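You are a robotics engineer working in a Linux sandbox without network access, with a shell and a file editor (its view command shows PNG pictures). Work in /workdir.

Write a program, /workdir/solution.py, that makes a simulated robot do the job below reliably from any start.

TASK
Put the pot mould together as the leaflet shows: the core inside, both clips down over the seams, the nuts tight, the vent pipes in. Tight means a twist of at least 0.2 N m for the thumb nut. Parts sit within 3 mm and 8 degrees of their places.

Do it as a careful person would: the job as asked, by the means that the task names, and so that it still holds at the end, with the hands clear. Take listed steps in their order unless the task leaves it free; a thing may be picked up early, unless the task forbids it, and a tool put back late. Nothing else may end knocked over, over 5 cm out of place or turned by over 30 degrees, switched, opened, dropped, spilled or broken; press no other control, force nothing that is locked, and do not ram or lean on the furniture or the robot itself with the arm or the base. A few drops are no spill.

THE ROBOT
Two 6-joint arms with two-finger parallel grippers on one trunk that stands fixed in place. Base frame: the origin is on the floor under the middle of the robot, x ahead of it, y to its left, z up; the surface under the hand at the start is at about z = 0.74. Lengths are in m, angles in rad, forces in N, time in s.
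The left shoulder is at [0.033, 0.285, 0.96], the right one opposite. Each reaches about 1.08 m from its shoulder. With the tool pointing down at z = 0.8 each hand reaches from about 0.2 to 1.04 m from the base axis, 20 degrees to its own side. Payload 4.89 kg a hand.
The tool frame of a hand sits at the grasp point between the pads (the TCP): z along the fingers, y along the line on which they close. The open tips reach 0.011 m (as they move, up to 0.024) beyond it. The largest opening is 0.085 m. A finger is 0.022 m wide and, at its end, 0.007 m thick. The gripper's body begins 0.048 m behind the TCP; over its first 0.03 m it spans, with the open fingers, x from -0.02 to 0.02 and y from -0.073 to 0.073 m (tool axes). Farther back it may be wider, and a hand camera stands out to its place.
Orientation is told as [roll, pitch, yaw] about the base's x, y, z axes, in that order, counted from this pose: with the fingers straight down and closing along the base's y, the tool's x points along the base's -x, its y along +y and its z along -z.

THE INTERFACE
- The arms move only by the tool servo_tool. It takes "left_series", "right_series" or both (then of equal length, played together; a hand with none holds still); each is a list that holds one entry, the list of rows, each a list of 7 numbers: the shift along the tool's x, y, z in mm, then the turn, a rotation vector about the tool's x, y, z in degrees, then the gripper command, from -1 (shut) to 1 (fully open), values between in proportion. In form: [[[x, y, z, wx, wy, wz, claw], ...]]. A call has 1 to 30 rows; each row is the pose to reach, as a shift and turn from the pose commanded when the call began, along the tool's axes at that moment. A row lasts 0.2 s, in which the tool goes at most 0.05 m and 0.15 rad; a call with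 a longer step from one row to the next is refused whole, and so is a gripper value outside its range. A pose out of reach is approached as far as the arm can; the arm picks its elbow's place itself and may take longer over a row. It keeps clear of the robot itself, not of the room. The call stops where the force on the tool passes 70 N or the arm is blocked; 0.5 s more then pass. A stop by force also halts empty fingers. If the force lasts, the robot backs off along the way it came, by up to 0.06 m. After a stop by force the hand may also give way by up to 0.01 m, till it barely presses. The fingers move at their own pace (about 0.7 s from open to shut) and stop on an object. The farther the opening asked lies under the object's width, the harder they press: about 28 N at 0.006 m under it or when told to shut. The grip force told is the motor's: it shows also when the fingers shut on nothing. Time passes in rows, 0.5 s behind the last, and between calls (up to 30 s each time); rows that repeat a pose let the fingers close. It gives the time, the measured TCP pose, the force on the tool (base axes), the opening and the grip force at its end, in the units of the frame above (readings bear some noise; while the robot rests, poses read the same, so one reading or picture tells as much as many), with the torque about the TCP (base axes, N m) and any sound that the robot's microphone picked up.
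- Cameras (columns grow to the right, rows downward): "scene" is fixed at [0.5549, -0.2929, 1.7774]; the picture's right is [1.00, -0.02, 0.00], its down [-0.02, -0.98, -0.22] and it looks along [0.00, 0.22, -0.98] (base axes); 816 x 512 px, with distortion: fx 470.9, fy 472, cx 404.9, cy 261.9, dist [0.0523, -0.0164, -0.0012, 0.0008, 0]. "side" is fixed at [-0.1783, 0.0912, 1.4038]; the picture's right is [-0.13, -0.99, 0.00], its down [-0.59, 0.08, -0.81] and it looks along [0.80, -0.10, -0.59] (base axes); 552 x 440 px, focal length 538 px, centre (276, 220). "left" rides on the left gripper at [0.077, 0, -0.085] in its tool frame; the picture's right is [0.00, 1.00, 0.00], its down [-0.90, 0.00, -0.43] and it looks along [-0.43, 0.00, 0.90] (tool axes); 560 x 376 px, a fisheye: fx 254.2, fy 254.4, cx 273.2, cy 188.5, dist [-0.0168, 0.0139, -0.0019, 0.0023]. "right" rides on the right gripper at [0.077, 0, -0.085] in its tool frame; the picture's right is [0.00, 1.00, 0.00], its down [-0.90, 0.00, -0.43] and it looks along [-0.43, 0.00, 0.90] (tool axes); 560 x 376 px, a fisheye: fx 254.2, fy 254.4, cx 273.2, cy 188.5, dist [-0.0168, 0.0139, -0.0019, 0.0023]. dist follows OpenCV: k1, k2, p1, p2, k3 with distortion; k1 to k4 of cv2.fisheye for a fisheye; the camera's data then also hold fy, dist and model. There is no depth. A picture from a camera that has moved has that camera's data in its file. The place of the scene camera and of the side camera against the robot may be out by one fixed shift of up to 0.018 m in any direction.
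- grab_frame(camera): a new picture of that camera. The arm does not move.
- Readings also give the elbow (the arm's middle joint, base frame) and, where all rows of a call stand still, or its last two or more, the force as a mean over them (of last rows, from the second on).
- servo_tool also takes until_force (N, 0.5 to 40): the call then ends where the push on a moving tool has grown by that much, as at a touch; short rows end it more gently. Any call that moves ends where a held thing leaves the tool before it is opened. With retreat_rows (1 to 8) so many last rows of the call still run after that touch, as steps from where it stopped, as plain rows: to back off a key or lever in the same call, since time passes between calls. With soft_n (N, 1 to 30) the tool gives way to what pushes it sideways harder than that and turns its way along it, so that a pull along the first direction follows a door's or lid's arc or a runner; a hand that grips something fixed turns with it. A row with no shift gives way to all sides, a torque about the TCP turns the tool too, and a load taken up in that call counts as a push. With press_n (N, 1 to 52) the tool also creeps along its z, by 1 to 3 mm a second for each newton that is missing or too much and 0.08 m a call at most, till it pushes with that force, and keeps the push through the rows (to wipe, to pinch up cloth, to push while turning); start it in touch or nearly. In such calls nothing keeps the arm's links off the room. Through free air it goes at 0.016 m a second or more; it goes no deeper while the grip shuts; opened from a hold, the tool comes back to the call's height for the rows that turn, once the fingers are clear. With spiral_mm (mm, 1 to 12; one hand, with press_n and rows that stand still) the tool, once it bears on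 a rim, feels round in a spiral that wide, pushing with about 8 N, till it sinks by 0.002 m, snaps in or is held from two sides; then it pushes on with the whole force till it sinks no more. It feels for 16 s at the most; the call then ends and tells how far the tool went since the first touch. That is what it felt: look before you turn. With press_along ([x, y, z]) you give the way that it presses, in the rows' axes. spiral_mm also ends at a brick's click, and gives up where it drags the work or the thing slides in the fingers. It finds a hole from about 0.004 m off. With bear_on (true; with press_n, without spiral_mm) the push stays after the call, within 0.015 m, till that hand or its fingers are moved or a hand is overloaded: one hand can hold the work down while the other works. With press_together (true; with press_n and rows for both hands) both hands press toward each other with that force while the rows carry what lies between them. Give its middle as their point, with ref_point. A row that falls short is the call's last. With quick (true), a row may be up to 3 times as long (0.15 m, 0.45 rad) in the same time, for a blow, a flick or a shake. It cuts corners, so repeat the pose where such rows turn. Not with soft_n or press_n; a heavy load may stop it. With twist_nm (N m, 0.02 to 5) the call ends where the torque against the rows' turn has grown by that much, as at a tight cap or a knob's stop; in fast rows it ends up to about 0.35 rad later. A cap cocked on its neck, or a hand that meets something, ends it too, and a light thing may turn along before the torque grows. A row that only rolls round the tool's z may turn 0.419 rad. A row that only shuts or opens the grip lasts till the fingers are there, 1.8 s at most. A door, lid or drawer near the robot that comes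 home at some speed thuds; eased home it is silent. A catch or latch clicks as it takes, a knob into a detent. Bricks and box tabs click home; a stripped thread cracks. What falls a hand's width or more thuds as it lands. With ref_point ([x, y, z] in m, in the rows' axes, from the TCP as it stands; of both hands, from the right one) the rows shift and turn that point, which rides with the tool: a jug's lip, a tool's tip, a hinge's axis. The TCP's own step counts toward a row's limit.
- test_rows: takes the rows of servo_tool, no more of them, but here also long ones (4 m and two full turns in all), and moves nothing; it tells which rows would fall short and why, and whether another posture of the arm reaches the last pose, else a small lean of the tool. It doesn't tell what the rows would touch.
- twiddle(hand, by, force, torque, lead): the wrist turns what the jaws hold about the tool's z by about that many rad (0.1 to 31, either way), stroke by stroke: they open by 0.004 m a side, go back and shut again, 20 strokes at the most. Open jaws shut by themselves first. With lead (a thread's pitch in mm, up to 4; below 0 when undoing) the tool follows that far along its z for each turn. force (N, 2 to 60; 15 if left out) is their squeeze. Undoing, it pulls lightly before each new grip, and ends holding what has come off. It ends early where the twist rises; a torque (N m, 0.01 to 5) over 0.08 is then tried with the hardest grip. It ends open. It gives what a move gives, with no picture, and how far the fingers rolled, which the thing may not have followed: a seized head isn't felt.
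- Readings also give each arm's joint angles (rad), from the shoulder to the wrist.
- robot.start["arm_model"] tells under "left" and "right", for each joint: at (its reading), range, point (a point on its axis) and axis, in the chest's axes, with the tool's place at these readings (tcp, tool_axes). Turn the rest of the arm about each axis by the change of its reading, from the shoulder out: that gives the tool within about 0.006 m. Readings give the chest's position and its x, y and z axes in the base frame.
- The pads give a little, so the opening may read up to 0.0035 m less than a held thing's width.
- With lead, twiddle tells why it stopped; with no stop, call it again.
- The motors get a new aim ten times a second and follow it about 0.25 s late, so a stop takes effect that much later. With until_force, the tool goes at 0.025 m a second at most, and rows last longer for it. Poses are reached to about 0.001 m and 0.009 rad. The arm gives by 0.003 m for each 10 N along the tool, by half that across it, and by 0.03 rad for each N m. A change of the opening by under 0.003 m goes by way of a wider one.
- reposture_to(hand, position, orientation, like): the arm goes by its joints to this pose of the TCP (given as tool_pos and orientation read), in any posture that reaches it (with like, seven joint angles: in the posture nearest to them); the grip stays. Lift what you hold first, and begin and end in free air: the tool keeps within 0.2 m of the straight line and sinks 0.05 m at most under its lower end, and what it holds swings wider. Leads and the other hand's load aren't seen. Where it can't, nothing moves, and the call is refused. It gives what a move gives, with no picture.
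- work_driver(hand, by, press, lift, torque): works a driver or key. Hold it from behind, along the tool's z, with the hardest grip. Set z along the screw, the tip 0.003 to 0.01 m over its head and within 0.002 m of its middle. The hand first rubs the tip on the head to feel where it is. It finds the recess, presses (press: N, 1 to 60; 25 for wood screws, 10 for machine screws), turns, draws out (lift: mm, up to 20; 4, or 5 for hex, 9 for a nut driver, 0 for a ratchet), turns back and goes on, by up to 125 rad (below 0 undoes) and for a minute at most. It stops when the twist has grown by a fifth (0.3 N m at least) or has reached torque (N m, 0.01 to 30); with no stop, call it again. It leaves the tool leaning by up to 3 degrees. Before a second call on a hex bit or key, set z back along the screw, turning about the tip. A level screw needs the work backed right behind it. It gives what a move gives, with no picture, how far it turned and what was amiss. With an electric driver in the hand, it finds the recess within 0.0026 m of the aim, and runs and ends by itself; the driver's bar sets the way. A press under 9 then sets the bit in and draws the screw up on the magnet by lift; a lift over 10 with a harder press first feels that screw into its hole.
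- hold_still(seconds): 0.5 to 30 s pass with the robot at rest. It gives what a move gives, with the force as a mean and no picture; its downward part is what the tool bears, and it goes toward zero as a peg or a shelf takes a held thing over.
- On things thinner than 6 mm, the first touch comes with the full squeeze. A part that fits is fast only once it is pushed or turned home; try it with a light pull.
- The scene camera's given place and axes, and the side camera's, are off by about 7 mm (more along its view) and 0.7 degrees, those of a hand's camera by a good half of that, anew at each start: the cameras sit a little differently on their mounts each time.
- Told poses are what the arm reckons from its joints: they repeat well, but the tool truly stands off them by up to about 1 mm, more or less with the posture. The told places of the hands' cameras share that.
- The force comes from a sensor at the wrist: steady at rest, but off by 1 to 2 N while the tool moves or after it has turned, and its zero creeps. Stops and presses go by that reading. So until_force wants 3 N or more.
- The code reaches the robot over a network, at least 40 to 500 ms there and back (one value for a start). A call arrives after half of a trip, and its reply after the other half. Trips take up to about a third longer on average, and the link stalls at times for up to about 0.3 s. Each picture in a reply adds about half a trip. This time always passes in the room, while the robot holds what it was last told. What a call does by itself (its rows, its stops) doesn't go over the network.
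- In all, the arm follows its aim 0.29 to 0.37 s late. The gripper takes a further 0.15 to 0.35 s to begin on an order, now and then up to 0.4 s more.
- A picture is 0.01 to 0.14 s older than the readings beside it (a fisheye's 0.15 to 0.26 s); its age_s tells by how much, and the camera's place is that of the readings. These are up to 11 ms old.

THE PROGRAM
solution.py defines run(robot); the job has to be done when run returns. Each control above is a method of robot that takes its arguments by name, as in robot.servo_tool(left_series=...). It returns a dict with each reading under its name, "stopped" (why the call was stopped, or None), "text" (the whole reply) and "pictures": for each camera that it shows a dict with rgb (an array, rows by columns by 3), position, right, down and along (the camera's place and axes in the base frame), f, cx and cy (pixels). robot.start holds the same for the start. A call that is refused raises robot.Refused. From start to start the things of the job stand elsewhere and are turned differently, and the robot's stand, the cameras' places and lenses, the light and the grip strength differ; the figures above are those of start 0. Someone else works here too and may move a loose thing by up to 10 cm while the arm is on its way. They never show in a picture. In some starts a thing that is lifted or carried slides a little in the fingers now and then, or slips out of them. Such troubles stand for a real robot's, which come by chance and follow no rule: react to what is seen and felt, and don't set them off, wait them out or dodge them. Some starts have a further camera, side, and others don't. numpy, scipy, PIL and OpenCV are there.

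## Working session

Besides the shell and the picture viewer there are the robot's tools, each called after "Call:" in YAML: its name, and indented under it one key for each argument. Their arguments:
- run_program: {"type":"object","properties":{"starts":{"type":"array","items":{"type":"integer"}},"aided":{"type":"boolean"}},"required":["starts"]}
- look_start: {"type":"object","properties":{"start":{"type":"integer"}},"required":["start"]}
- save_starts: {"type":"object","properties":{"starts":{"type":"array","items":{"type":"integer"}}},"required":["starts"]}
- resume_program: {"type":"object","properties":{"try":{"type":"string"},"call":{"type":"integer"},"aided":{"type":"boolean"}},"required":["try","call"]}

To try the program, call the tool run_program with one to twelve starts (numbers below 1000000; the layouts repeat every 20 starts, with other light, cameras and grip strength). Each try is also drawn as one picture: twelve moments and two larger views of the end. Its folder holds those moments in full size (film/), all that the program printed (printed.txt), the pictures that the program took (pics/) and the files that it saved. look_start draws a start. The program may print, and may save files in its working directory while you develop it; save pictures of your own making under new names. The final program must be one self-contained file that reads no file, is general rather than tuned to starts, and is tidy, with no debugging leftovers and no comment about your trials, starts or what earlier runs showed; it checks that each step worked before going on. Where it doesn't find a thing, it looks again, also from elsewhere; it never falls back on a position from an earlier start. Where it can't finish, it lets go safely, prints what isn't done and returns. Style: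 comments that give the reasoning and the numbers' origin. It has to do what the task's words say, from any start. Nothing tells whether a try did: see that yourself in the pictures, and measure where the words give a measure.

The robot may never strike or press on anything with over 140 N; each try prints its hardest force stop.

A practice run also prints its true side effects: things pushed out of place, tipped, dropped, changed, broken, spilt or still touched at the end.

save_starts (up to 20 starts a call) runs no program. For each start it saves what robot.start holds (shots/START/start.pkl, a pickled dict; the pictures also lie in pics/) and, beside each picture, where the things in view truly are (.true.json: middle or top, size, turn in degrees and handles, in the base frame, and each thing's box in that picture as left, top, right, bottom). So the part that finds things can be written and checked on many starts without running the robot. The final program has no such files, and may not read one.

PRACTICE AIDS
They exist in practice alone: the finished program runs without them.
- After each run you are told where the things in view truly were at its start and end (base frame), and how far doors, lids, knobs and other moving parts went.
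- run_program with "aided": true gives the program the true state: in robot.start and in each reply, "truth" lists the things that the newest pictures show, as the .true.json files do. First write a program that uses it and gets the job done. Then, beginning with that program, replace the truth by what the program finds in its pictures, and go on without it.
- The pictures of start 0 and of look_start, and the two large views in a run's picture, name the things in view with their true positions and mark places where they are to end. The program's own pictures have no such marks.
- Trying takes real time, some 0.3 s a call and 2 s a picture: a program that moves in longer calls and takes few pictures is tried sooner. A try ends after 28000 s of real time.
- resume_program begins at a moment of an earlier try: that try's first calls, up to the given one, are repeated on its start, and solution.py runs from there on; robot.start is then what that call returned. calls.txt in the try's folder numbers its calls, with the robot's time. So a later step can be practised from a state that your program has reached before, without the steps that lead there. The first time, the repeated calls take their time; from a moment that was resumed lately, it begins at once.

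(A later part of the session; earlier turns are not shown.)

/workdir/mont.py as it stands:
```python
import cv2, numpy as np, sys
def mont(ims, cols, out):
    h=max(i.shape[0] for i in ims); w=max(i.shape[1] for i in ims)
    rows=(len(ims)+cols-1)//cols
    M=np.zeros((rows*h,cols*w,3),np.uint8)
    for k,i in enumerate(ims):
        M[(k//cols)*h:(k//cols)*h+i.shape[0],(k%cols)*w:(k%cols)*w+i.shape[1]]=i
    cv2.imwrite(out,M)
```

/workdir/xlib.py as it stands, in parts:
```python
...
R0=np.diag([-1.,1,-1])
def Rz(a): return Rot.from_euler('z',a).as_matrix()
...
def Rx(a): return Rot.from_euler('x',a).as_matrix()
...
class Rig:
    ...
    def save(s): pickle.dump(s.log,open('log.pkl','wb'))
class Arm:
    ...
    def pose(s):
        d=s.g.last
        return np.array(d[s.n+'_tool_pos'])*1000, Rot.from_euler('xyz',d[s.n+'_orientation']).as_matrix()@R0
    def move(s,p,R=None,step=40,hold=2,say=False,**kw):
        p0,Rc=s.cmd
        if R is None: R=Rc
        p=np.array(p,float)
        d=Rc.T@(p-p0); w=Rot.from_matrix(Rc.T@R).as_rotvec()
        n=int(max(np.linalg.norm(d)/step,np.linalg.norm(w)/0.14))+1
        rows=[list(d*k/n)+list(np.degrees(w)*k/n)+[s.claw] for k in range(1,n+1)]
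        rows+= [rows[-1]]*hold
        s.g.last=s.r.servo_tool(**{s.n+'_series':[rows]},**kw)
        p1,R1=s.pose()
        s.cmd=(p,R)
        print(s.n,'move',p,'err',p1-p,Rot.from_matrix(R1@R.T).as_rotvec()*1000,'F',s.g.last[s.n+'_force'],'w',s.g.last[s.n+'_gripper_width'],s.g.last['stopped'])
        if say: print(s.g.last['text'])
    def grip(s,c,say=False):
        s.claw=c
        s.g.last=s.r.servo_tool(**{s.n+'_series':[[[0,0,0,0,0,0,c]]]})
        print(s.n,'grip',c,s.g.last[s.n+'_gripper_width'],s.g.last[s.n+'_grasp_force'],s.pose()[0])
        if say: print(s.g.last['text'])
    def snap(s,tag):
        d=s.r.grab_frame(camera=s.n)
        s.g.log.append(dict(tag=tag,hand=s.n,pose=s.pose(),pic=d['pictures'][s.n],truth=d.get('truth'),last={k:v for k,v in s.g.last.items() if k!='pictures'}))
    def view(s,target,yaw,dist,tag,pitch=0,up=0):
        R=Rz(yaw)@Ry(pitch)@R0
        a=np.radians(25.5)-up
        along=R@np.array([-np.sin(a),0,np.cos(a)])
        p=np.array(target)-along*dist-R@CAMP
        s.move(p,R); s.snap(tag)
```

```bash
cd /workdir; head -120 runs/003_start2/printed.txt | cut -c1-260
```

```text
right move [ 450. -500. 1050.] err [-0.3 -0.1 -0.3] [ 0. -2.  0.] F [-0.1, 0.4, 0.0] w 0.0852 None
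left move [459. -28. 900.] err [ 0.3 -0.2 -0.1] [0. 0. 2.] F [-0.1, -0.7, -0.1] w 0.0852 None
left move [459.3 -27.7 900. ] err [ 0.1 -0.4  0. ] [0. 0. 2.] F [-0.2, -0.5, -0.2] w 0.0852 None
left move [459.6 -27.4 900. ] err [-0.2 -0.7  0. ] [0. 0. 2.] F [-0.1, -0.5, -0.1] w 0.0852 None
left move [459.9 -27.1 900. ] err [-0.6  0.2  0.1] [0. 0. 2.] F [-0.3, -0.3, 0.1] w 0.0852 None
left move [460.2 -26.8 900. ] err [ 0.3 -0.2  0.2] [0. 0. 2.] F [-0.4, -0.6, 0.2] w 0.0852 None
left move [459.9 -27.1 900. ] err [0.6 0.1 0.3] [0. 0. 2.] F [-0.2, -0.4, 0.2] w 0.0852 None
left move [459.6 -27.4 900. ] err [-0.3  0.3 -0.1] [0. 0. 2.] F [-0.4, -0.2, 0.2] w 0.0852 None
left move [459.3 -27.7 900. ] err [-0.1 -0.2  0.1] [0. 0. 2.] F [0.0, -0.2, 0.2] w 0.0852 None
left move [459. -28. 900.] err [0.2 0.1 0.1] [0. 0. 2.] F [-0.2, -0.3, 0.4] w 0.0852 None
left move [461. -26. 900.] err [ 0.2 -0.2  0. ] [0. 0. 2.] F [0.0, -0.1, 0.8] w 0.0852 None
left move [459. -28. 900.] err [ 0.1 -0.2  0.2] [0. 0. 2.] F [0.4, -0.1, 0.2] w 0.0852 None
left move [458.9 -27.8 899.8] err [ 0.2 -0.4  0.4] [0. 0. 4.] F [0.5, 0.1, 0.4] w 0.0852 None
[ 0.1 -0.2  0.2] [0.0, 0.0, 0.002]
left move [458.8 -27.6 899.6] err [ 0.3 -0.6  0.6] [ 0.  0. -3.] F [0.3, -0.3, 0.4] w 0.0852 None
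[ 0.1 -0.2  0.2] [0.0, 0.0, -0.007]
left move [458.7 -27.4 899.4] err [0.2 0.1 0.6] [ 0.  0. -1.] F [0.5, -0.5, 0.2] w 0.0852 None
[-0.1  0.7  0. ] [0.0, 0.0, 0.002]
left move [457.83 -30.56 843.44] err [-0.33 -0.64  0.36] [4.81 3.3  2.01] F [-3.7, 2.2, 4.1] w 0.0852 None
left move [495.44 -84.75 879.81] err [-0.34 -0.65 -0.11] [1.68 1.08 0.  ] F [-1.9, 1.0, 2.4] w 0.0852 None
left move [466.12 -28.   834.41] err [-0.12  0.    0.29] [-2.  0. -2.] F [0.0, -0.5, 0.4] w 0.0852 None
left move [438.34 -60.18 841.82] err [-0.34 -0.32 -0.02] [ 3.36 -2.17 -5.  ] F [2.1, -1.3, -1.4] w 0.0852 None
left move [438.2   17.45 868.11] err [-0.2   0.35  0.39] [-1.82 -0.83  2.  ] F [3.2, -2.8, -3.3] w 0.0852 None
left move [459. -28. 900.] err [-0.1 -0.3 -0.1] [-0. -1. -4.] F [0.0, 0.3, -0.1] w 0.0852 None
left move [464.75 -28.   847.1 ] err [-0.35 -0.2  -0.2 ] [ 1.76  1.   -2.04] F [0.5, -0.2, 1.0] w 0.0852 None
left move [459. -28. 950.] err [-0.4  0.   0.5] [ 0. -2.  0.] F [-0.1, -0.4, 0.4] w 0.0852 None
left move [399.87 293.97 830.  ] err [-0.07 -0.47 -0.1 ] [ 1.96  0.4  -1.  ] F [0.5, -0.8, -0.1] w 0.0852 None
left move [338.81 204.73 830.  ] err [-0.21 -0.13  0.  ] [ 1.3   4.28 -2.  ] F [-3.0, 1.6, 3.0] w 0.0852 None
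left move [308.88 352.4  830.  ] err [ 13.52 -68.7    0.  ] [   1.75   -1.3  1407.18] F [-4.2, 1.6, 4.9] w 0.0852 None
left move [326. 279. 880.] err [ -3.3   3.5 -50.1] [   -0.1      3.08 -3076.  ] F [-4.3, 1.9, 4.7] w 0.0852 None
left move [398.9   87.98 813.  ] err [-77.1  197.52  16.  ] [  -0.78  -16.84 3008.15] F [-4.3, 2.0, 5.1] w 0.0852 None
left move [337.82  -1.31 813.  ] err [-16.02 285.91  16.  ] [    9.44     8.35 -1674.97] F [-4.1, 2.3, 4.7] w 0.0852 None
left move [307.87 146.43 813.  ] err [ 13.93 137.37  16.1 ] [  14.38  -13.44 1401.16] F [-4.1, 2.9, 5.5] w 0.0852 None
left move [325.  73. 850.] err [ 13.8 209.1 -12.4] [  13.95  -14.11 1466.28] F [-4.6, 2.5, 4.9] w 0.0852 None
left grip 0 0.0432 0.2 [338.7 282.2 837.6]
left move [325.  73. 772.] err [ 14.1 210.5  -9.4] [  21.9    -0.81 1466.16] F [-4.6, 2.0, 5.3] w 0.0432 stopped in row 4 (left hand): the force on the tool passed its limit at 70 N (the readings are from after the stop); the commanded pose is now the measured
left grip -1 0.0201 23.3 [339.3 283.2 764.4]
time: 66.2
left_tool_pos: [0.3393, 0.2832, 0.7644]
left_orientation: [-0.014, -0.009, -3.091]
left_force: [-5.4, 0.9, 10.7]
left_mean force: [-5.11, 0.98, 9.31]
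left_ft_torque: [-0.55, -0.43, -0.01]
left_gripper_width: 0.0201
left_grasp_force: 23.3
left_joint angles: [0.021, 0.15, 0.0, 2.677, 2.817, 1.585, -3.07]
left_elbow: [0.1241, 0.4122, 1.38]
right_tool_pos: [0.4496, -0.5001, 1.0497]
right_orientation: [0.0, 0.0, 0.0]
right_force: [-0.2, 0.2, -0.3]
right_mean force: [-0.15, -0.08, -0.14]
right_ft_torque: [-0.03, -0.02, -0.01]
right_gripper_width: 0.0852
right_grasp_force: 0.1
right_joint angles: [-0.546, -0.262, 0.0, 2.033, 1.773, 1.571, -0.548]
right_elbow: [-0.03, -0.3571, 1.3711]
left joints allow a turn about the tool's z of: [0.0, -6.109]
chest position: [-0.0, 0.0002, 0.9599]
chest axes: [[1.0, 0.0, 0.0001], [0.0, 1.0, 0.0001], [-0.0001, -0.0001, 1.0]]
stops so far: 1, the hardest at 70 N
left move [325.  73. 900.] err [ 14.7 208.3  -9.6] [  24.07   -6.84 1464.15] F [-4.4, 1.9, 3.4] w 0.0201 None
left move [ 430.   40. 1000.] err [ -90.3  241.3 -109.5] [  -14.73    32.1  -3090.9 ] F [-4.1, 2.3, 3.6] w 0.0201 None
left move [ 430.   40. 1000.] err [ -89.3  240.5 -108.5] [   -6.76    24.94 -3095.93] F [-5.6, 1.8, 1.3] w 0.0201 None
right move [ 430. -250. 1080.] err [-0.8  0.2 -0.6] [ 2.  -5.   0.2] F [0.3, -0.4, 7.2] w 0.0852 None
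right move [ 430.     56.37 1050.58] err [ -1.2  -41.97   4.02] [-62.    -0.01   0.2 ] F [-0.3, -0.4, 7.0] w 0.0852 None
right move [ 430.     12.6  1080.07] err [ -0.6  -39.9    6.83] [-62.99  -7.62  -4.83] F [0.0, -0.1, 7.0] w 0.0852 None
right move [ 430.    -29.57 1080.87] err [ -0.5  -40.23   8.83] [-59.98  -3.4    1.83] F [0.6, -0.1, 6.7] w 0.0852 None
right move [ 430. -300. 1080.] err [ -0.7 -39.4  25.8] [-60.99  -4.13   4.32] F [0.2, -0.3, 7.0] w 0.0852 None
left move [ 430.   40. 1000.] err [ -89.6  240.8 -109. ] [   -8.3     24.59 -3095.93] F [-4.6, 2.1, 4.4] w 0.0201 None
left move [325.  73. 900.] err [ 120.7  182.3 -110.6] [  -14.      33.63 -3094.61] F [-3.2, 1.5, 2.5] w 0.0201 None
left move [325.   73.  772.5] err [124.9 181.5  -7.2] [   81.59    -7.27 -3096.45] F [-1.5, 1.3, 5.1] w 0.0201 stopped in row 5 (left hand): the force on the tool passed its limit at 80 N (the readings are from after the stop); the commanded pose is now the me
left grip 0 0.0423 0.0 [450.2 254.2 765.1]
left move [325.  73. 880.] err [118.  181.5  -7.9] [  101.79   -14.63 -3095.53] F [-2.8, 1.4, 3.7] w 0.0423 None
left move [528. 184. 850.] err [-280.4  -49.   -20.2] [   94.7     -5.78 -3098.72] F [-4.3, 2.6, 5.0] w 0.0423 None
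left grip 1 0.0852 0.1 [247.6 134.9 829.9]
left move [528. 184. 770.] err [-275.   -49.2  -18.9] [   99.35    -5.68 -3098.58] F [-4.4, 1.6, 7.8] w 0.0852 None
left grip -1 0.0272 18.5 [252.7 135.1 763.8]
left move [528. 184. 900.] err [-276.   -48.6 -134. ] [   57.17     5.95 -3095.42] F [-7.0, 5.0, 6.3] w 0.0 stopped in row 1 (left hand): the force on the tool passed its limit at 70 N (the readings are from after the stop); the commanded pose is now the measu
left move [ 430.   40. 1000.] err [ -90.4  240.3 -132.2] [   66.12    12.56 -3088.13] F [-4.1, 2.0, 4.8] w 0.0 None
left move [ 430.   40. 1000.] err [ -89.6  242.3 -131.4] [   65.11    -1.36 -3097.36] F [-5.6, 1.0, 2.7] w 0.0 None
right move [ 430. -250. 1080.] err [ -0.8 -39.8  23.4] [-61.    -4.07   2.32] F [-0.3, -0.4, 7.0] w 0.0852 None
right move [ 430.     58.37 1050.58] err [ -1.3  -41.37   4.02] [-63.99  -6.5    0.36] F [0.1, -0.5, 7.1] w 0.0852 None
right move [ 430.     14.6  1080.07] err [ -1.3  -39.6    7.63] [-56.92 -11.3    2.48] F [0.1, -0.2, 7.1] w 0.0852 None
right move [ 430.    -27.57 1080.87] err [ -1.3  -39.33   9.83] [-59.92  -8.77  -0.14] F [0.7, -0.2, 6.6] w 0.0852 None
right move [ 430. -300. 1080.] err [ -0.5 -39.1  26.2] [-59.    -1.12   4.23] F [0.1, 0.1, 7.1] w 0.0852 None
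left move [ 430.   40. 1000.] err [ -90.1  240.2 -131.5] [   64.61    15.49 -3092.11] F [-4.0, 1.9, 4.9] w 0.0 None
left move [528. 184. 900.] err [-275.7  -49.2 -136.1] [   61.82     1.56 -3090.39] F [-5.1, 2.6, 6.6] w 0.0 None
left move [528.  184.  770.5] err [-279.   -45.9   -0.8] [    4.17    18.66 -3090.92] F [-18.6, 15.4, -12.1] w 0.0 stopped in row 3 (left hand): the force on the tool passed its limit at 116 N (the readings are from after the stop); the commanded pose is now t
left grip 1 0.0852 0.0 [252.5 135.1 764.7]
left move [528. 184. 880.] err [-279.3  -49.3   -6.6] [   57.1      4.54 -3090.44] F [-4.2, 2.3, 5.3] w 0.0852 None
left move [372. 112. 850.] err [ 30.3 102.6  -1.2] [   57.1      4.54 -3090.44] F [-4.4, 1.6, 5.1] w 0.0852 None
left grip 0.1 0.0473 0.0 [402.2 214.6 848.8]
left move [372. 112. 765.] err [ 33.2 102.9  -1.3] [   57.1      4.54 -3090.44] F [-4.3, 1.9, 5.5] w 0.0473 None
left grip -1 0.006 23.0 [405.3 214.5 764.5]
left move [372. 112. 900.] err [ 28.3 102.8  -1.3] [   54.01     4.46 -3090.5 ] F [-4.7, 2.2, 4.1] w 0.006 None
left move [ 430.   40. 1000.] err [-95.1 241.1  -4. ] [   56.96     6.22 -3085.42] F [-4.7, 2.1, 4.0] w 0.006 None
left move [ 430.   40. 1000.] err [-94.9 243.4  -3.6] [   51.02     1.56 -3092.58] F [-5.1, 1.5, 1.8] w 0.006 None
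right move [ 430. -250. 1080.] err [ -0.9 -38.9  22.6] [-60.    -2.1    3.26] F [-0.1, -0.4, 7.1] w 0.0852 None
right move [ 430.     66.37 1050.58] err [ -2.1  -64.37   7.52] [-94.    -1.07   2.81] F [0.2, -0.2, 7.3] w 0.0852 None
right move [ 430.     22.6  1080.07] err [ -1.7  -61.4   12.23] [-98.     1.38   1.64] F [0.2, 0.3, 6.7] w 0.0852 None
right move [ 430.    -19.57 1080.87] err [ -1.4  -61.73  15.53] [-92.99  -2.36   2.63] F [0.5, 0.1, 6.5] w 0.0852 None
right move [ 430. -300. 1080.] err [ -0.5 -60.4  42.5] [-89.     1.95   1.11] F [-0.3, 0.4, 6.9] w 0.0852 None
left move [ 430.   40. 1000.] err [-95.1 241.3  -3.4] [   56.82    13.86 -3088.31] F [-4.2, 2.2, 4.2] w 0.006 None
left move [372. 112. 900.] err [ 27.6 102.   -1.7] [   54.1     -1.61 -3086.57] F [-4.5, 2.3, 4.5] w 0.006 None
left move [372.  112.  765.5] err [ 32.8 102.5  -0.8] [   57.19    -1.53 -3086.52] F [-4.3, 2.0, 5.8] w 0.006 None
left grip 0.1 0.0473 0.1 [404.8 214.5 764.7]
left move [372. 112. 880.] err [ 28.8 102.7  -1. ] [   57.19    -1.53 -3086.52] F [-4.3, 2.3, 5.1] w 0.0473 None
left move [ 430.  300. 1080.] err [ -84.9 -276.3   -3.4] [   57.11     1.56 -3086.48] F [-4.4, 2.7, 5.2] w 0.0473 None
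right move [ 430. -300. 1000.] err [ -0.9 -67.5  42.5] [-93.99  -3.23   4.86] F [-0.3, 0.2, -0.2] w 0.0852 None
right move [ 473. -177.  850.] err [ -0.5 -81.7  31.7] [-94.    -1.91  -1.7 ] F [0.2, -0.2, 7.1] w 0.0852 None
right grip 0 0.0423 0.1 [ 472.4 -258.7  881.8]
right move [ 473. -177.  798.] err [ -0.5 -86.7  31.7] [-93.99  -2.24   5.29] F [0.3, 0.2, 7.3] w 0.0423 None
right grip -1 0.0 18.8 [ 472.5 -263.7  829.8]
right move [ 473. -177.  900.] err [ -1.2 -77.4  31.3] [-93.99  -2.24   5.29] F [-0.1, -0.2, 7.0] w 0.0 None
right move [ 430.  -40. 1000.] err [ -1.5 -68.8  18.2] [-93.99  -2.23   4.9 ] F [0.2, -0.3, -0.6] w 0.0 None
right move [ 430.  -40. 1000.] err [ -1.3 -69.1  18.3] [-91.8   -0.23   5.  ] F [0.1, 0.5, 0.8] w 0.0 None
left move [ 430.  250. 1080.] err [ -86.4 -208.    -3.5] [   43.24   -18.08 -2140.72] F [-4.6, 1.7, 4.9] w 0.0473 None
left move [ 430.    -48.37 1050.58] err [-336.1   252.17  -12.68] [   46.47   -24.56 -2143.89] F [-4.2, 1.7, 5.3] w 0.0473 None
left move [ 430.     -4.6  1080.07] err [-300.7   184.8   -11.37] [   45.6    -19.18 -2144.45] F [-4.3, 1.5, 4.7] w 0.0473 None
left move [ 430.     37.57 1080.87] err [-266.8   117.93   -9.77] [   79.68    -8.57 -2136.33] F [-4.4, 0.9, 4.9] w 0.0473 None
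```

View /workdir/runs/003_start2/film.png

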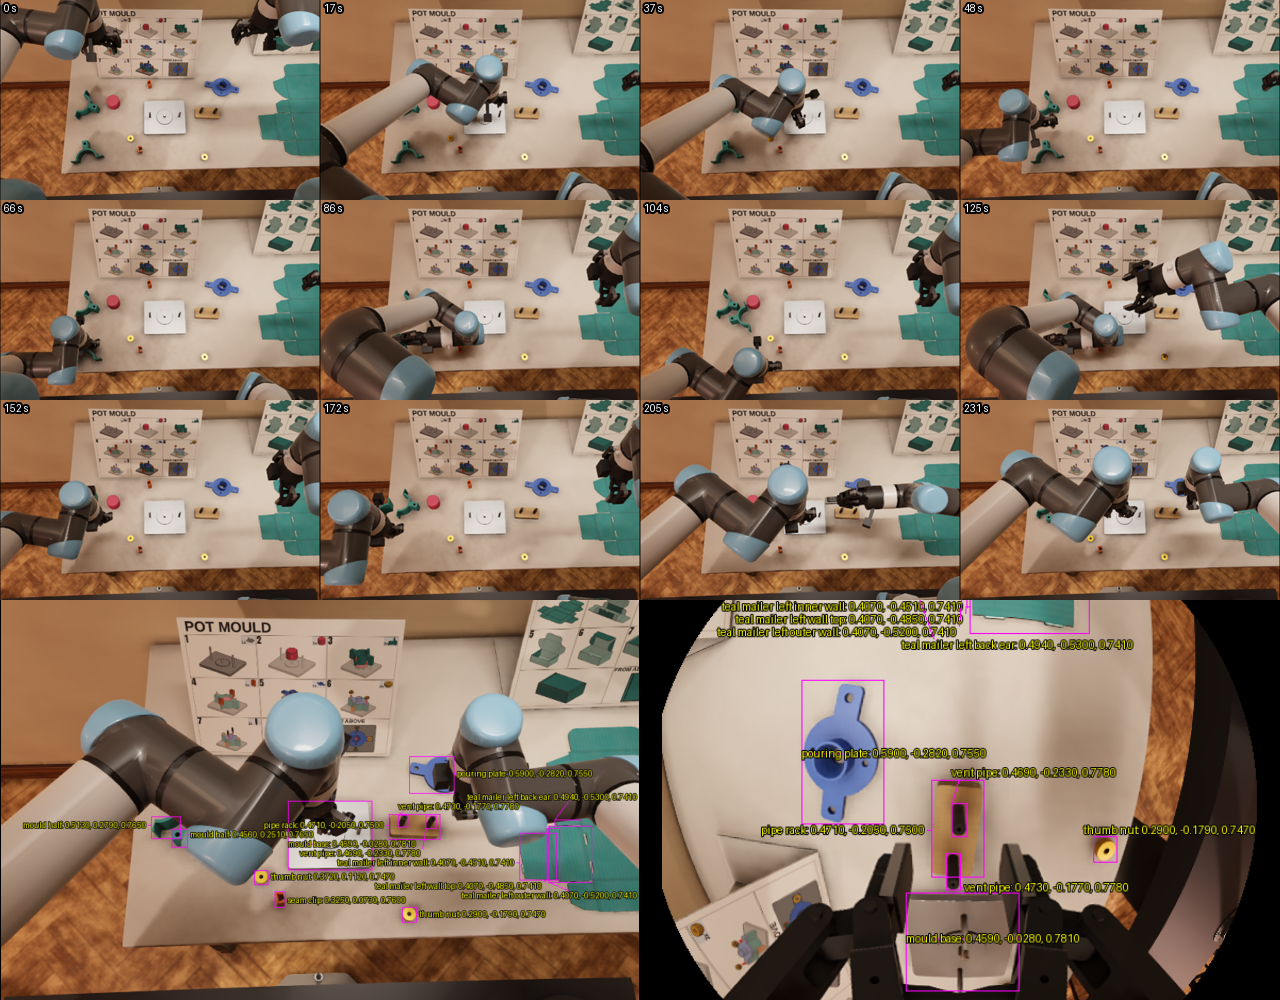

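```bash
cd /workdir; python3 - <<'E'
s=open('xlib.py').read()
a=s.index("    def move(s,p"); b=s.index("    def grip(s")
s=s[:a]+'''    def heading(s,p):
        sg=1 if s.n=='left' else -1
        d=np.array([p[0]-60,p[1]-420*sg])
        return np.arctan2(d[1],d[0])+sg*np.arcsin(min(1,133/np.hypot(*d)))
    def split(s,p,R):
        e=Rot.from_matrix(R@R0).as_euler('xyz'); h=s.heading(p)
        e[2]=h+(e[2]-h+np.pi)%(2*np.pi)-np.pi
        return e
    def move(s,p,R=None,step=40,hold=2,say=False,**kw):
        p0,Rc=s.cmd
        if R is None: R=Rc
        p=np.array(p,float)
        e0,e1=s.split(p0,Rc),s.split(p,R)
        n=int(max(np.linalg.norm(p-p0)/step,np.abs(e1-e0).sum()/0.14))+1
        P=[(p0+(p-p0)*k/n,Rot.from_euler('xyz',e0+(e1-e0)*k/n).as_matrix()@R0) for k in range(1,n+1)]
        P+=[P[-1]]*hold
        while P:
            p0,Rc=s.cmd
            rows=[list(Rc.T@(q-p0))+list(Rot.from_matrix(Rc.T@Q).as_rotvec(degrees=True))+[s.claw] for q,Q in P[:20]]
            s.g.last=s.r.servo_tool(**{s.n+'_series':[rows]},**kw)
            s.cmd=P[:20][-1]; P=P[20:]
            if s.g.last['stopped']: break
        p1,R1=s.pose()
        er=Rot.from_matrix(R1@R.T).as_rotvec()*1000
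        print(s.n,'move',p,'err',p1-p,er,'F',s.g.last[s.n+'_force'],'w',s.g.last[s.n+'_gripper_width'],s.g.last['stopped'])
        if s.g.last['stopped'] or np.linalg.norm(p1-p)>3 or np.linalg.norm(er)>20:
            s.cmd=(p1,R1); print('   RESYNC',[l for l in s.g.last['text'].split('\\n') if not l.startswith(('left_','right_','chest','time'))])
        if say: print(s.g.last['text'])
'''+s[b:]
open('xlib.py','w').write(s)
E
cat > solution.py <<'E'
import sys; sys.path.insert(0,'/workdir')
from xlib import *
def run(robot):
    g=Rig(robot); L,R=g.L,g.R
    R.move([450,-450,1050],R0)
    L.move([450,200,950],R0)
    c=g.c('seam clip',1); 
    L.move([c[0],c[1],900],R0)
    for yaw in (0.2,-1.4,1.8):
        L.view([c[0],c[1],780],yaw,118,'clip',up=0.44)
    def show(A,B,c,yaw,z,op,tag,off,sgn):
        A.move([c[0],c[1],850],Rz(yaw)@R0); A.grip(op)
        A.move([c[0],c[1],z]); A.snap(tag+' pre'); A.grip(-1,say=tag=='clip'); A.snap(tag+' shut')
        A.move([c[0],c[1],900]); A.snap(tag+' held')
        Rs=Rx(-sgn*np.pi/2)@R0
        A.move([430,sgn*100,1000],Rz(0)@R0); A.move([430,sgn*100,1000],Rs)
        tgt=np.array([430,sgn*(100-off),1000])
        B.move([430,-sgn*250,1080],Rz(sgn*np.pi/2)@R0)
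        for pitch,d in ((-0.6,140),(-1.0,150),(-1.4,160)):
            B.view(tgt,sgn*np.pi/2,d,tag+' under',pitch=pitch,up=0.15)
        B.move([430,-sgn*300,1080],Rz(sgn*np.pi/2)@R0)
        A.move([430,sgn*100,1000],R0); A.move([c[0],c[1],900],Rz(yaw)@R0); A.move([c[0],c[1],z+0.5],step=20); A.grip(op); A.move([c[0],c[1],880])
        g.save()
    show(L,R,c,g.yaw('seam clip',1)+np.pi/2,772,0,'clip',32,1)
    show(L,R,g.c('mould core',0),0,770,1,'core',30,1)
    show(L,R,g.c('thumb nut',0),0,765,0.1,'nut',22,1)
    h=g.c('mould half',0); y=g.yaw('mould half',0)
    show(L,R,h+Rz(y)@[22,0,0],y,778,0.1,'half',38,1)
    L.move([430,300,1080],R0); R.move([430,-300,1000],R0)
    show(R,L,g.c('vent pipe',0),np.pi/2,798,0,'pipe',40,-1)
    show(R,L,g.c('pouring plate',0),g.yaw('pouring plate')-np.pi/2*0,769,0.6,'plate',29,-1)
E
```

```text
(no output)
```

Call:
run_program:
  starts: [2]
  aided: true

```text
start 2: the program ran to its end; ended at 278 s after 150 calls; force stops 0; side effects: none; picture: runs/004_start2/film.png
truly, at the start (base frame, m): mould base middle [0.459, -0.028, 0.781], turned -91.0 degrees; mould core middle [0.528, 0.184, 0.759], turned 0.0 degrees; mould half middle [0.326, 0.279, 0.765], turned 11.0 degrees; seam clip middle [0.605, 0.031, 0.76], turned -168.0 degrees; mould half middle [0.506, 0.279, 0.765], turned -108.0 degrees; seam clip middle [0.325, 0.073, 0.76], turned 9.0 degrees; pouring plate middle [0.59, -0.282, 0.755], turned 76.0 degrees; vent pipe middle [0.473, -0.177, 0.778], turned 86.0 degrees; vent pipe middle [0.469, -0.233, 0.778], turned 86.0 degrees; thumb nut middle [0.372, 0.112, 0.747], turned -48.0 degrees; thumb nut middle [0.29, -0.179, 0.747], turned -114.0 degrees; leaflet middle [0.739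, 0.038, 0.873], turned -92.0 degrees; pipe rack middle [0.471, -0.205, 0.75], turned -94.0 degrees; teal mailer left inner wall middle [0.407, -0.451, 0.741], turned to 0.0 degrees (shut 90.0, open 0.0); teal mailer left lid wing middle [0.582, -0.54, 0.741], turned to 0.0 degrees (shut 90.0, open 0.0); teal mailer left back ear middle [0.494, -0.53, 0.741], turned to 0.0 degrees (shut 90.0, open 0.0)
truly, at the end (base frame, m): mould base middle [0.459, -0.028, 0.781], turned -91.0 degrees; mould core middle [0.528, 0.184, 0.759], turned -2.0 degrees; mould half middle [0.326, 0.28, 0.765], turned 10.0 degrees; seam clip middle [0.605, 0.031, 0.76], turned -168.0 degrees; mould half middle [0.506, 0.279, 0.765], turned -108.0 degrees; seam clip middle [0.325, 0.073, 0.76], turned 9.0 degrees; pouring plate middle [0.595, -0.283, 0.755], turned 76.0 degrees; vent pipe middle [0.472, -0.178, 0.778], turned 85.0 degrees; vent pipe middle [0.469, -0.233, 0.778], turned 86.0 degrees; thumb nut middle [0.286, 0.176, 0.754], turned 166.0 degrees; thumb nut middle [0.29, -0.179, 0.747], turned -114.0 degrees; pipe rack middle [0.47, -0.205, 0.75], turned -94.0 degrees; teal mailer left inner wall middle [0.407, -0.451, 0.741], turned to 0.0 degrees (shut 90.0, open 0.0); teal mailer left lid wing middle [0.582, -0.54, 0.741], turned to 0.0 degrees (shut 90.0, open 0.0); teal mailer left back ear middle [0.494, -0.53, 0.741], turned to 0.0 degrees (shut 90.0, open 0.0); teal mailer left wall top middle [0.407, -0.485, 0.741], turned to 0.0 degrees (shut 90.0, open 0.0)
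truly, parts that move: teal mailer left inner wall turns from 90 (shut) to 0 (open) degrees: 0 at the start, 0 to 0 on the way, 0 at the end; teal mailer left lid wing turns from 90 (shut) to 0 (open) degrees: 0 at the start, 0 to 0 on the way, 0 at the end; teal mailer left back ear turns from 90 (shut) to 0 (open) degrees: 0 at the start, 0 to 0 on the way, 0 at the end; teal mailer left wall top turns from 90 (shut) to 0 (open) degrees: 0 at the start, 0 to 0 on the way, 0 at the end; teal mailer left outer wall turns from 90 (shut) to 0 (open) degrees: 0 at the start, 0 to 0 on the way, 0 at the end; teal mailer left front ear turns from 90 (shut) to 0 (open) degrees: -0 at the start, -0 to -0 on the way, -0 at the end
1060.33] err [-0.3   0.49 -0.23] [-0.    1.65  0.67] F [-2.5, 1.6, 4.1] w 0.0473 None
left move [ 430.    -28.25 1058.86] err [-0.3   0.55  0.04] [-0.   -2.16  1.16] F [-1.5, 0.4, 4.2] w 0.0473 None
left move [ 430.      2.09 1040.62] err [0.1  0.41 0.58] [ 6.    0.35 -0.17] F [-0.9, 0.5, 4.6] w 0.0473 None
left move [ 430.  300. 1080.] err [-0.2  0.1  0.7] [ 1.99 -4.   -3.21] F [-3.0, 1.3, 4.0] w 0.0473 None
right move [ 430. -100. 1000.] err [ 0.3 -0.2  0.4] [ 1. -0. -5.] F [0.0, 0.3, -0.2] w 0.0121 None
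right move [ 473. -177.  900.] err [0.  0.  0.1] [ 0.01  3.   -3.8 ] F [-0.1, 0.0, 7.1] w 0.0121 None
right move [ 473.  -177.   798.5] err [-0.4 -0.3  0.4] [ 0.01  5.   -3.8 ] F [0.2, 0.1, 7.3] w 0.0121 None
right grip 0 0.0428 0.2 [ 472.6 -177.3  798.9]
right move [ 473. -177.  880.] err [-0.6 -0.3 -0.2] [ 0.01  5.   -3.8 ] F [0.5, 0.0, 7.0] w 0.0428 None
right move [ 590. -282.  850.] err [-0.9 -1.2 -0.3] [-1.7   5.58 -1.46] F [-0.1, 0.3, 6.0] w 0.0428 None
right grip 0.6 0.0689 0.0 [ 589.  -283.2  849.6]
right move [ 590. -282.  769.] err [-1.6 -0.7  0.1] [-1.7   5.58  0.54] F [0.1, -0.2, 6.2] w 0.0689 None
right grip -1 0.036 24.2 [ 589.  -282.5  771.1]
right move [ 590. -282.  900.] err [-1.  -0.8 -0.3] [-1.94  0.49 -1.45] F [0.3, 0.0, 5.2] w 0.036 None
right move [ 430. -100. 1000.] err [-0.3 -0.6  0.5] [ 0.01  5.   -4.  ] F [0.2, 0.0, -1.1] w 0.036 None
right move [ 430. -100. 1000.] err [ 0.  -0.7  0.4] [-3.79  7.01 -2.99] F [0.3, 0.4, -0.1] w 0.036 None
left move [ 430.  250. 1080.] err [-0.1 -0.2 -0.1] [ 2.   -3.   -1.21] F [-3.5, 2.2, 4.0] w 0.0473 None
left move [ 430.    -72.49 1060.33] err [-1.1   0.29 -0.33] [ 1.    0.83 -0.77] F [-2.7, 1.5, 4.4] w 0.0473 None
left move [ 430.    -39.25 1058.86] err [ 0.2   0.15 -0.06] [-0.02 -4.86  0.37] F [-1.9, 0.7, 4.0] w 0.0473 None
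left move [ 430.     -8.91 1040.62] err [-0.1   0.41  0.18] [4.  0.  1.8] F [-1.3, 0.4, 4.7] w 0.0473 None
left move [ 430.  300. 1080.] err [-0.1  0.1  0.5] [-2.    2.    1.79] F [-3.5, 1.6, 3.9] w 0.0473 None
right move [ 430. -100. 1000.] err [-0.4 -0.4  0.5] [ 0.01  2.   -7.  ] F [0.4, 0.2, -1.2] w 0.036 None
right move [ 590. -282.  900.] err [-0.7 -0.6 -0.4] [ 1.22  4.85 -3.45] F [0.0, 0.4, 5.5] w 0.036 None
right move [ 590.  -282.   769.5] err [-1.1 -0.7  1.5] [ 2.43  1.45 -3.45] F [-0.3, -0.4, 11.1] w 0.036 None
right grip 0.6 0.0689 0.0 [ 588.9 -282.5  768.9]
right move [ 590. -282.  880.] err [-0.9 -0.5 -0.4] [ 2.43  1.45 -3.45] F [0.1, 0.3, 6.1] w 0.0689 None
```

```bash
cd /workdir; grep -v "None$" runs/004_start2/printed.txt | cut -c1-330 | grep -v "^left_\|^right_" | head -70; python3 -c "
from mont import *
import pickle
L=pickle.load(open('runs/004_start2/log.pkl','rb'))
im=lambda e:e['pic']['rgb'][:,:,::-1]
def crop(e,w=110,k=2.5,cy=188):
    return cv2.resize(im(e)[cy-w:cy+w,273-w:273+w],None,fx=k,fy=k,interpolation=cv2.INTER_CUBIC)
mont([crop(e,80,2.6,155) for e in L if 'under' in e['tag']][:9],3,'v/a.png')
mont([crop(e,100,2.1,155) for e in L if 'under' in e['tag']][9:],3,'v/b.png')
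mont([im(e) for e in L if 'held' in e['tag']],3,'v/c.png')
mont([crop(e,45,6,77) for e in L[:3]],3,'v/d.png')
"
```

```text
left grip 0 0.0432 0.0 [325.1  72.8 850.1]
left grip -1 0.0216 23.9 [324.9  73.  772.2]
time: 26.5
left joints allow a turn about the tool's z of: [5.236, -0.698]
chest position: [0.0001, 0.0003, 0.9599]
chest axes: [[1.0, 0.0, 0.0], [0.0, 1.0, 0.0], [0.0, 0.0, 1.0]]
left grip 0 0.0428 0.0 [325.3  73.  773.1]
left grip 1 0.0852 0.0 [528.3 184.1 850. ]
left grip -1 0.0529 23.7 [527.6 184.  770.3]
   RESYNC ["left joints allow a turn about the tool's z of: [3.142, -2.793]"]
left grip 1 0.0848 0.1 [527.9 183.7 775. ]
   RESYNC ["left joints allow a turn about the tool's z of: [3.142, -2.793]"]
left grip 0.1 0.0467 0.1 [372.1 112.1 850.1]
left grip -1 0.0264 23.5 [372.1 112.  765.4]
left move [372. 112. 900.] err [-0.5  0.1 -0.1] [ 0. -3.  0.] F [0.5, -0.5, 0.5] w 0.0 stopped in row 6 (left hand): the held thing left the tool; the commanded pose is now the measured one
   RESYNC ["left joints allow a turn about the tool's z of: [3.491, -2.443]", 'stopped in row 6 (left hand): the held thing left the tool; the commanded pose is now the measured one']
left grip 0.1 0.0473 0.0 [372.4 112.3 765.8]
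left grip 0.1 0.0473 0.0 [347.7 283.  849.9]
left grip -1 0.0201 23.3 [347.2 283.4 777.8]
left grip 0.1 0.0473 0.1 [347.2 283.6 778.8]
right grip 0 0.042 0.1 [ 472.4 -177.2  850.3]
right grip -1 0.0121 23.7 [ 472.1 -177.2  797.9]
right grip 0 0.0428 0.2 [ 472.6 -177.3  798.9]
right grip 0.6 0.0689 0.0 [ 589.  -283.2  849.6]
right grip -1 0.036 24.2 [ 589.  -282.5  771.1]
right grip 0.6 0.0689 0.0 [ 588.9 -282.5  768.9]
```

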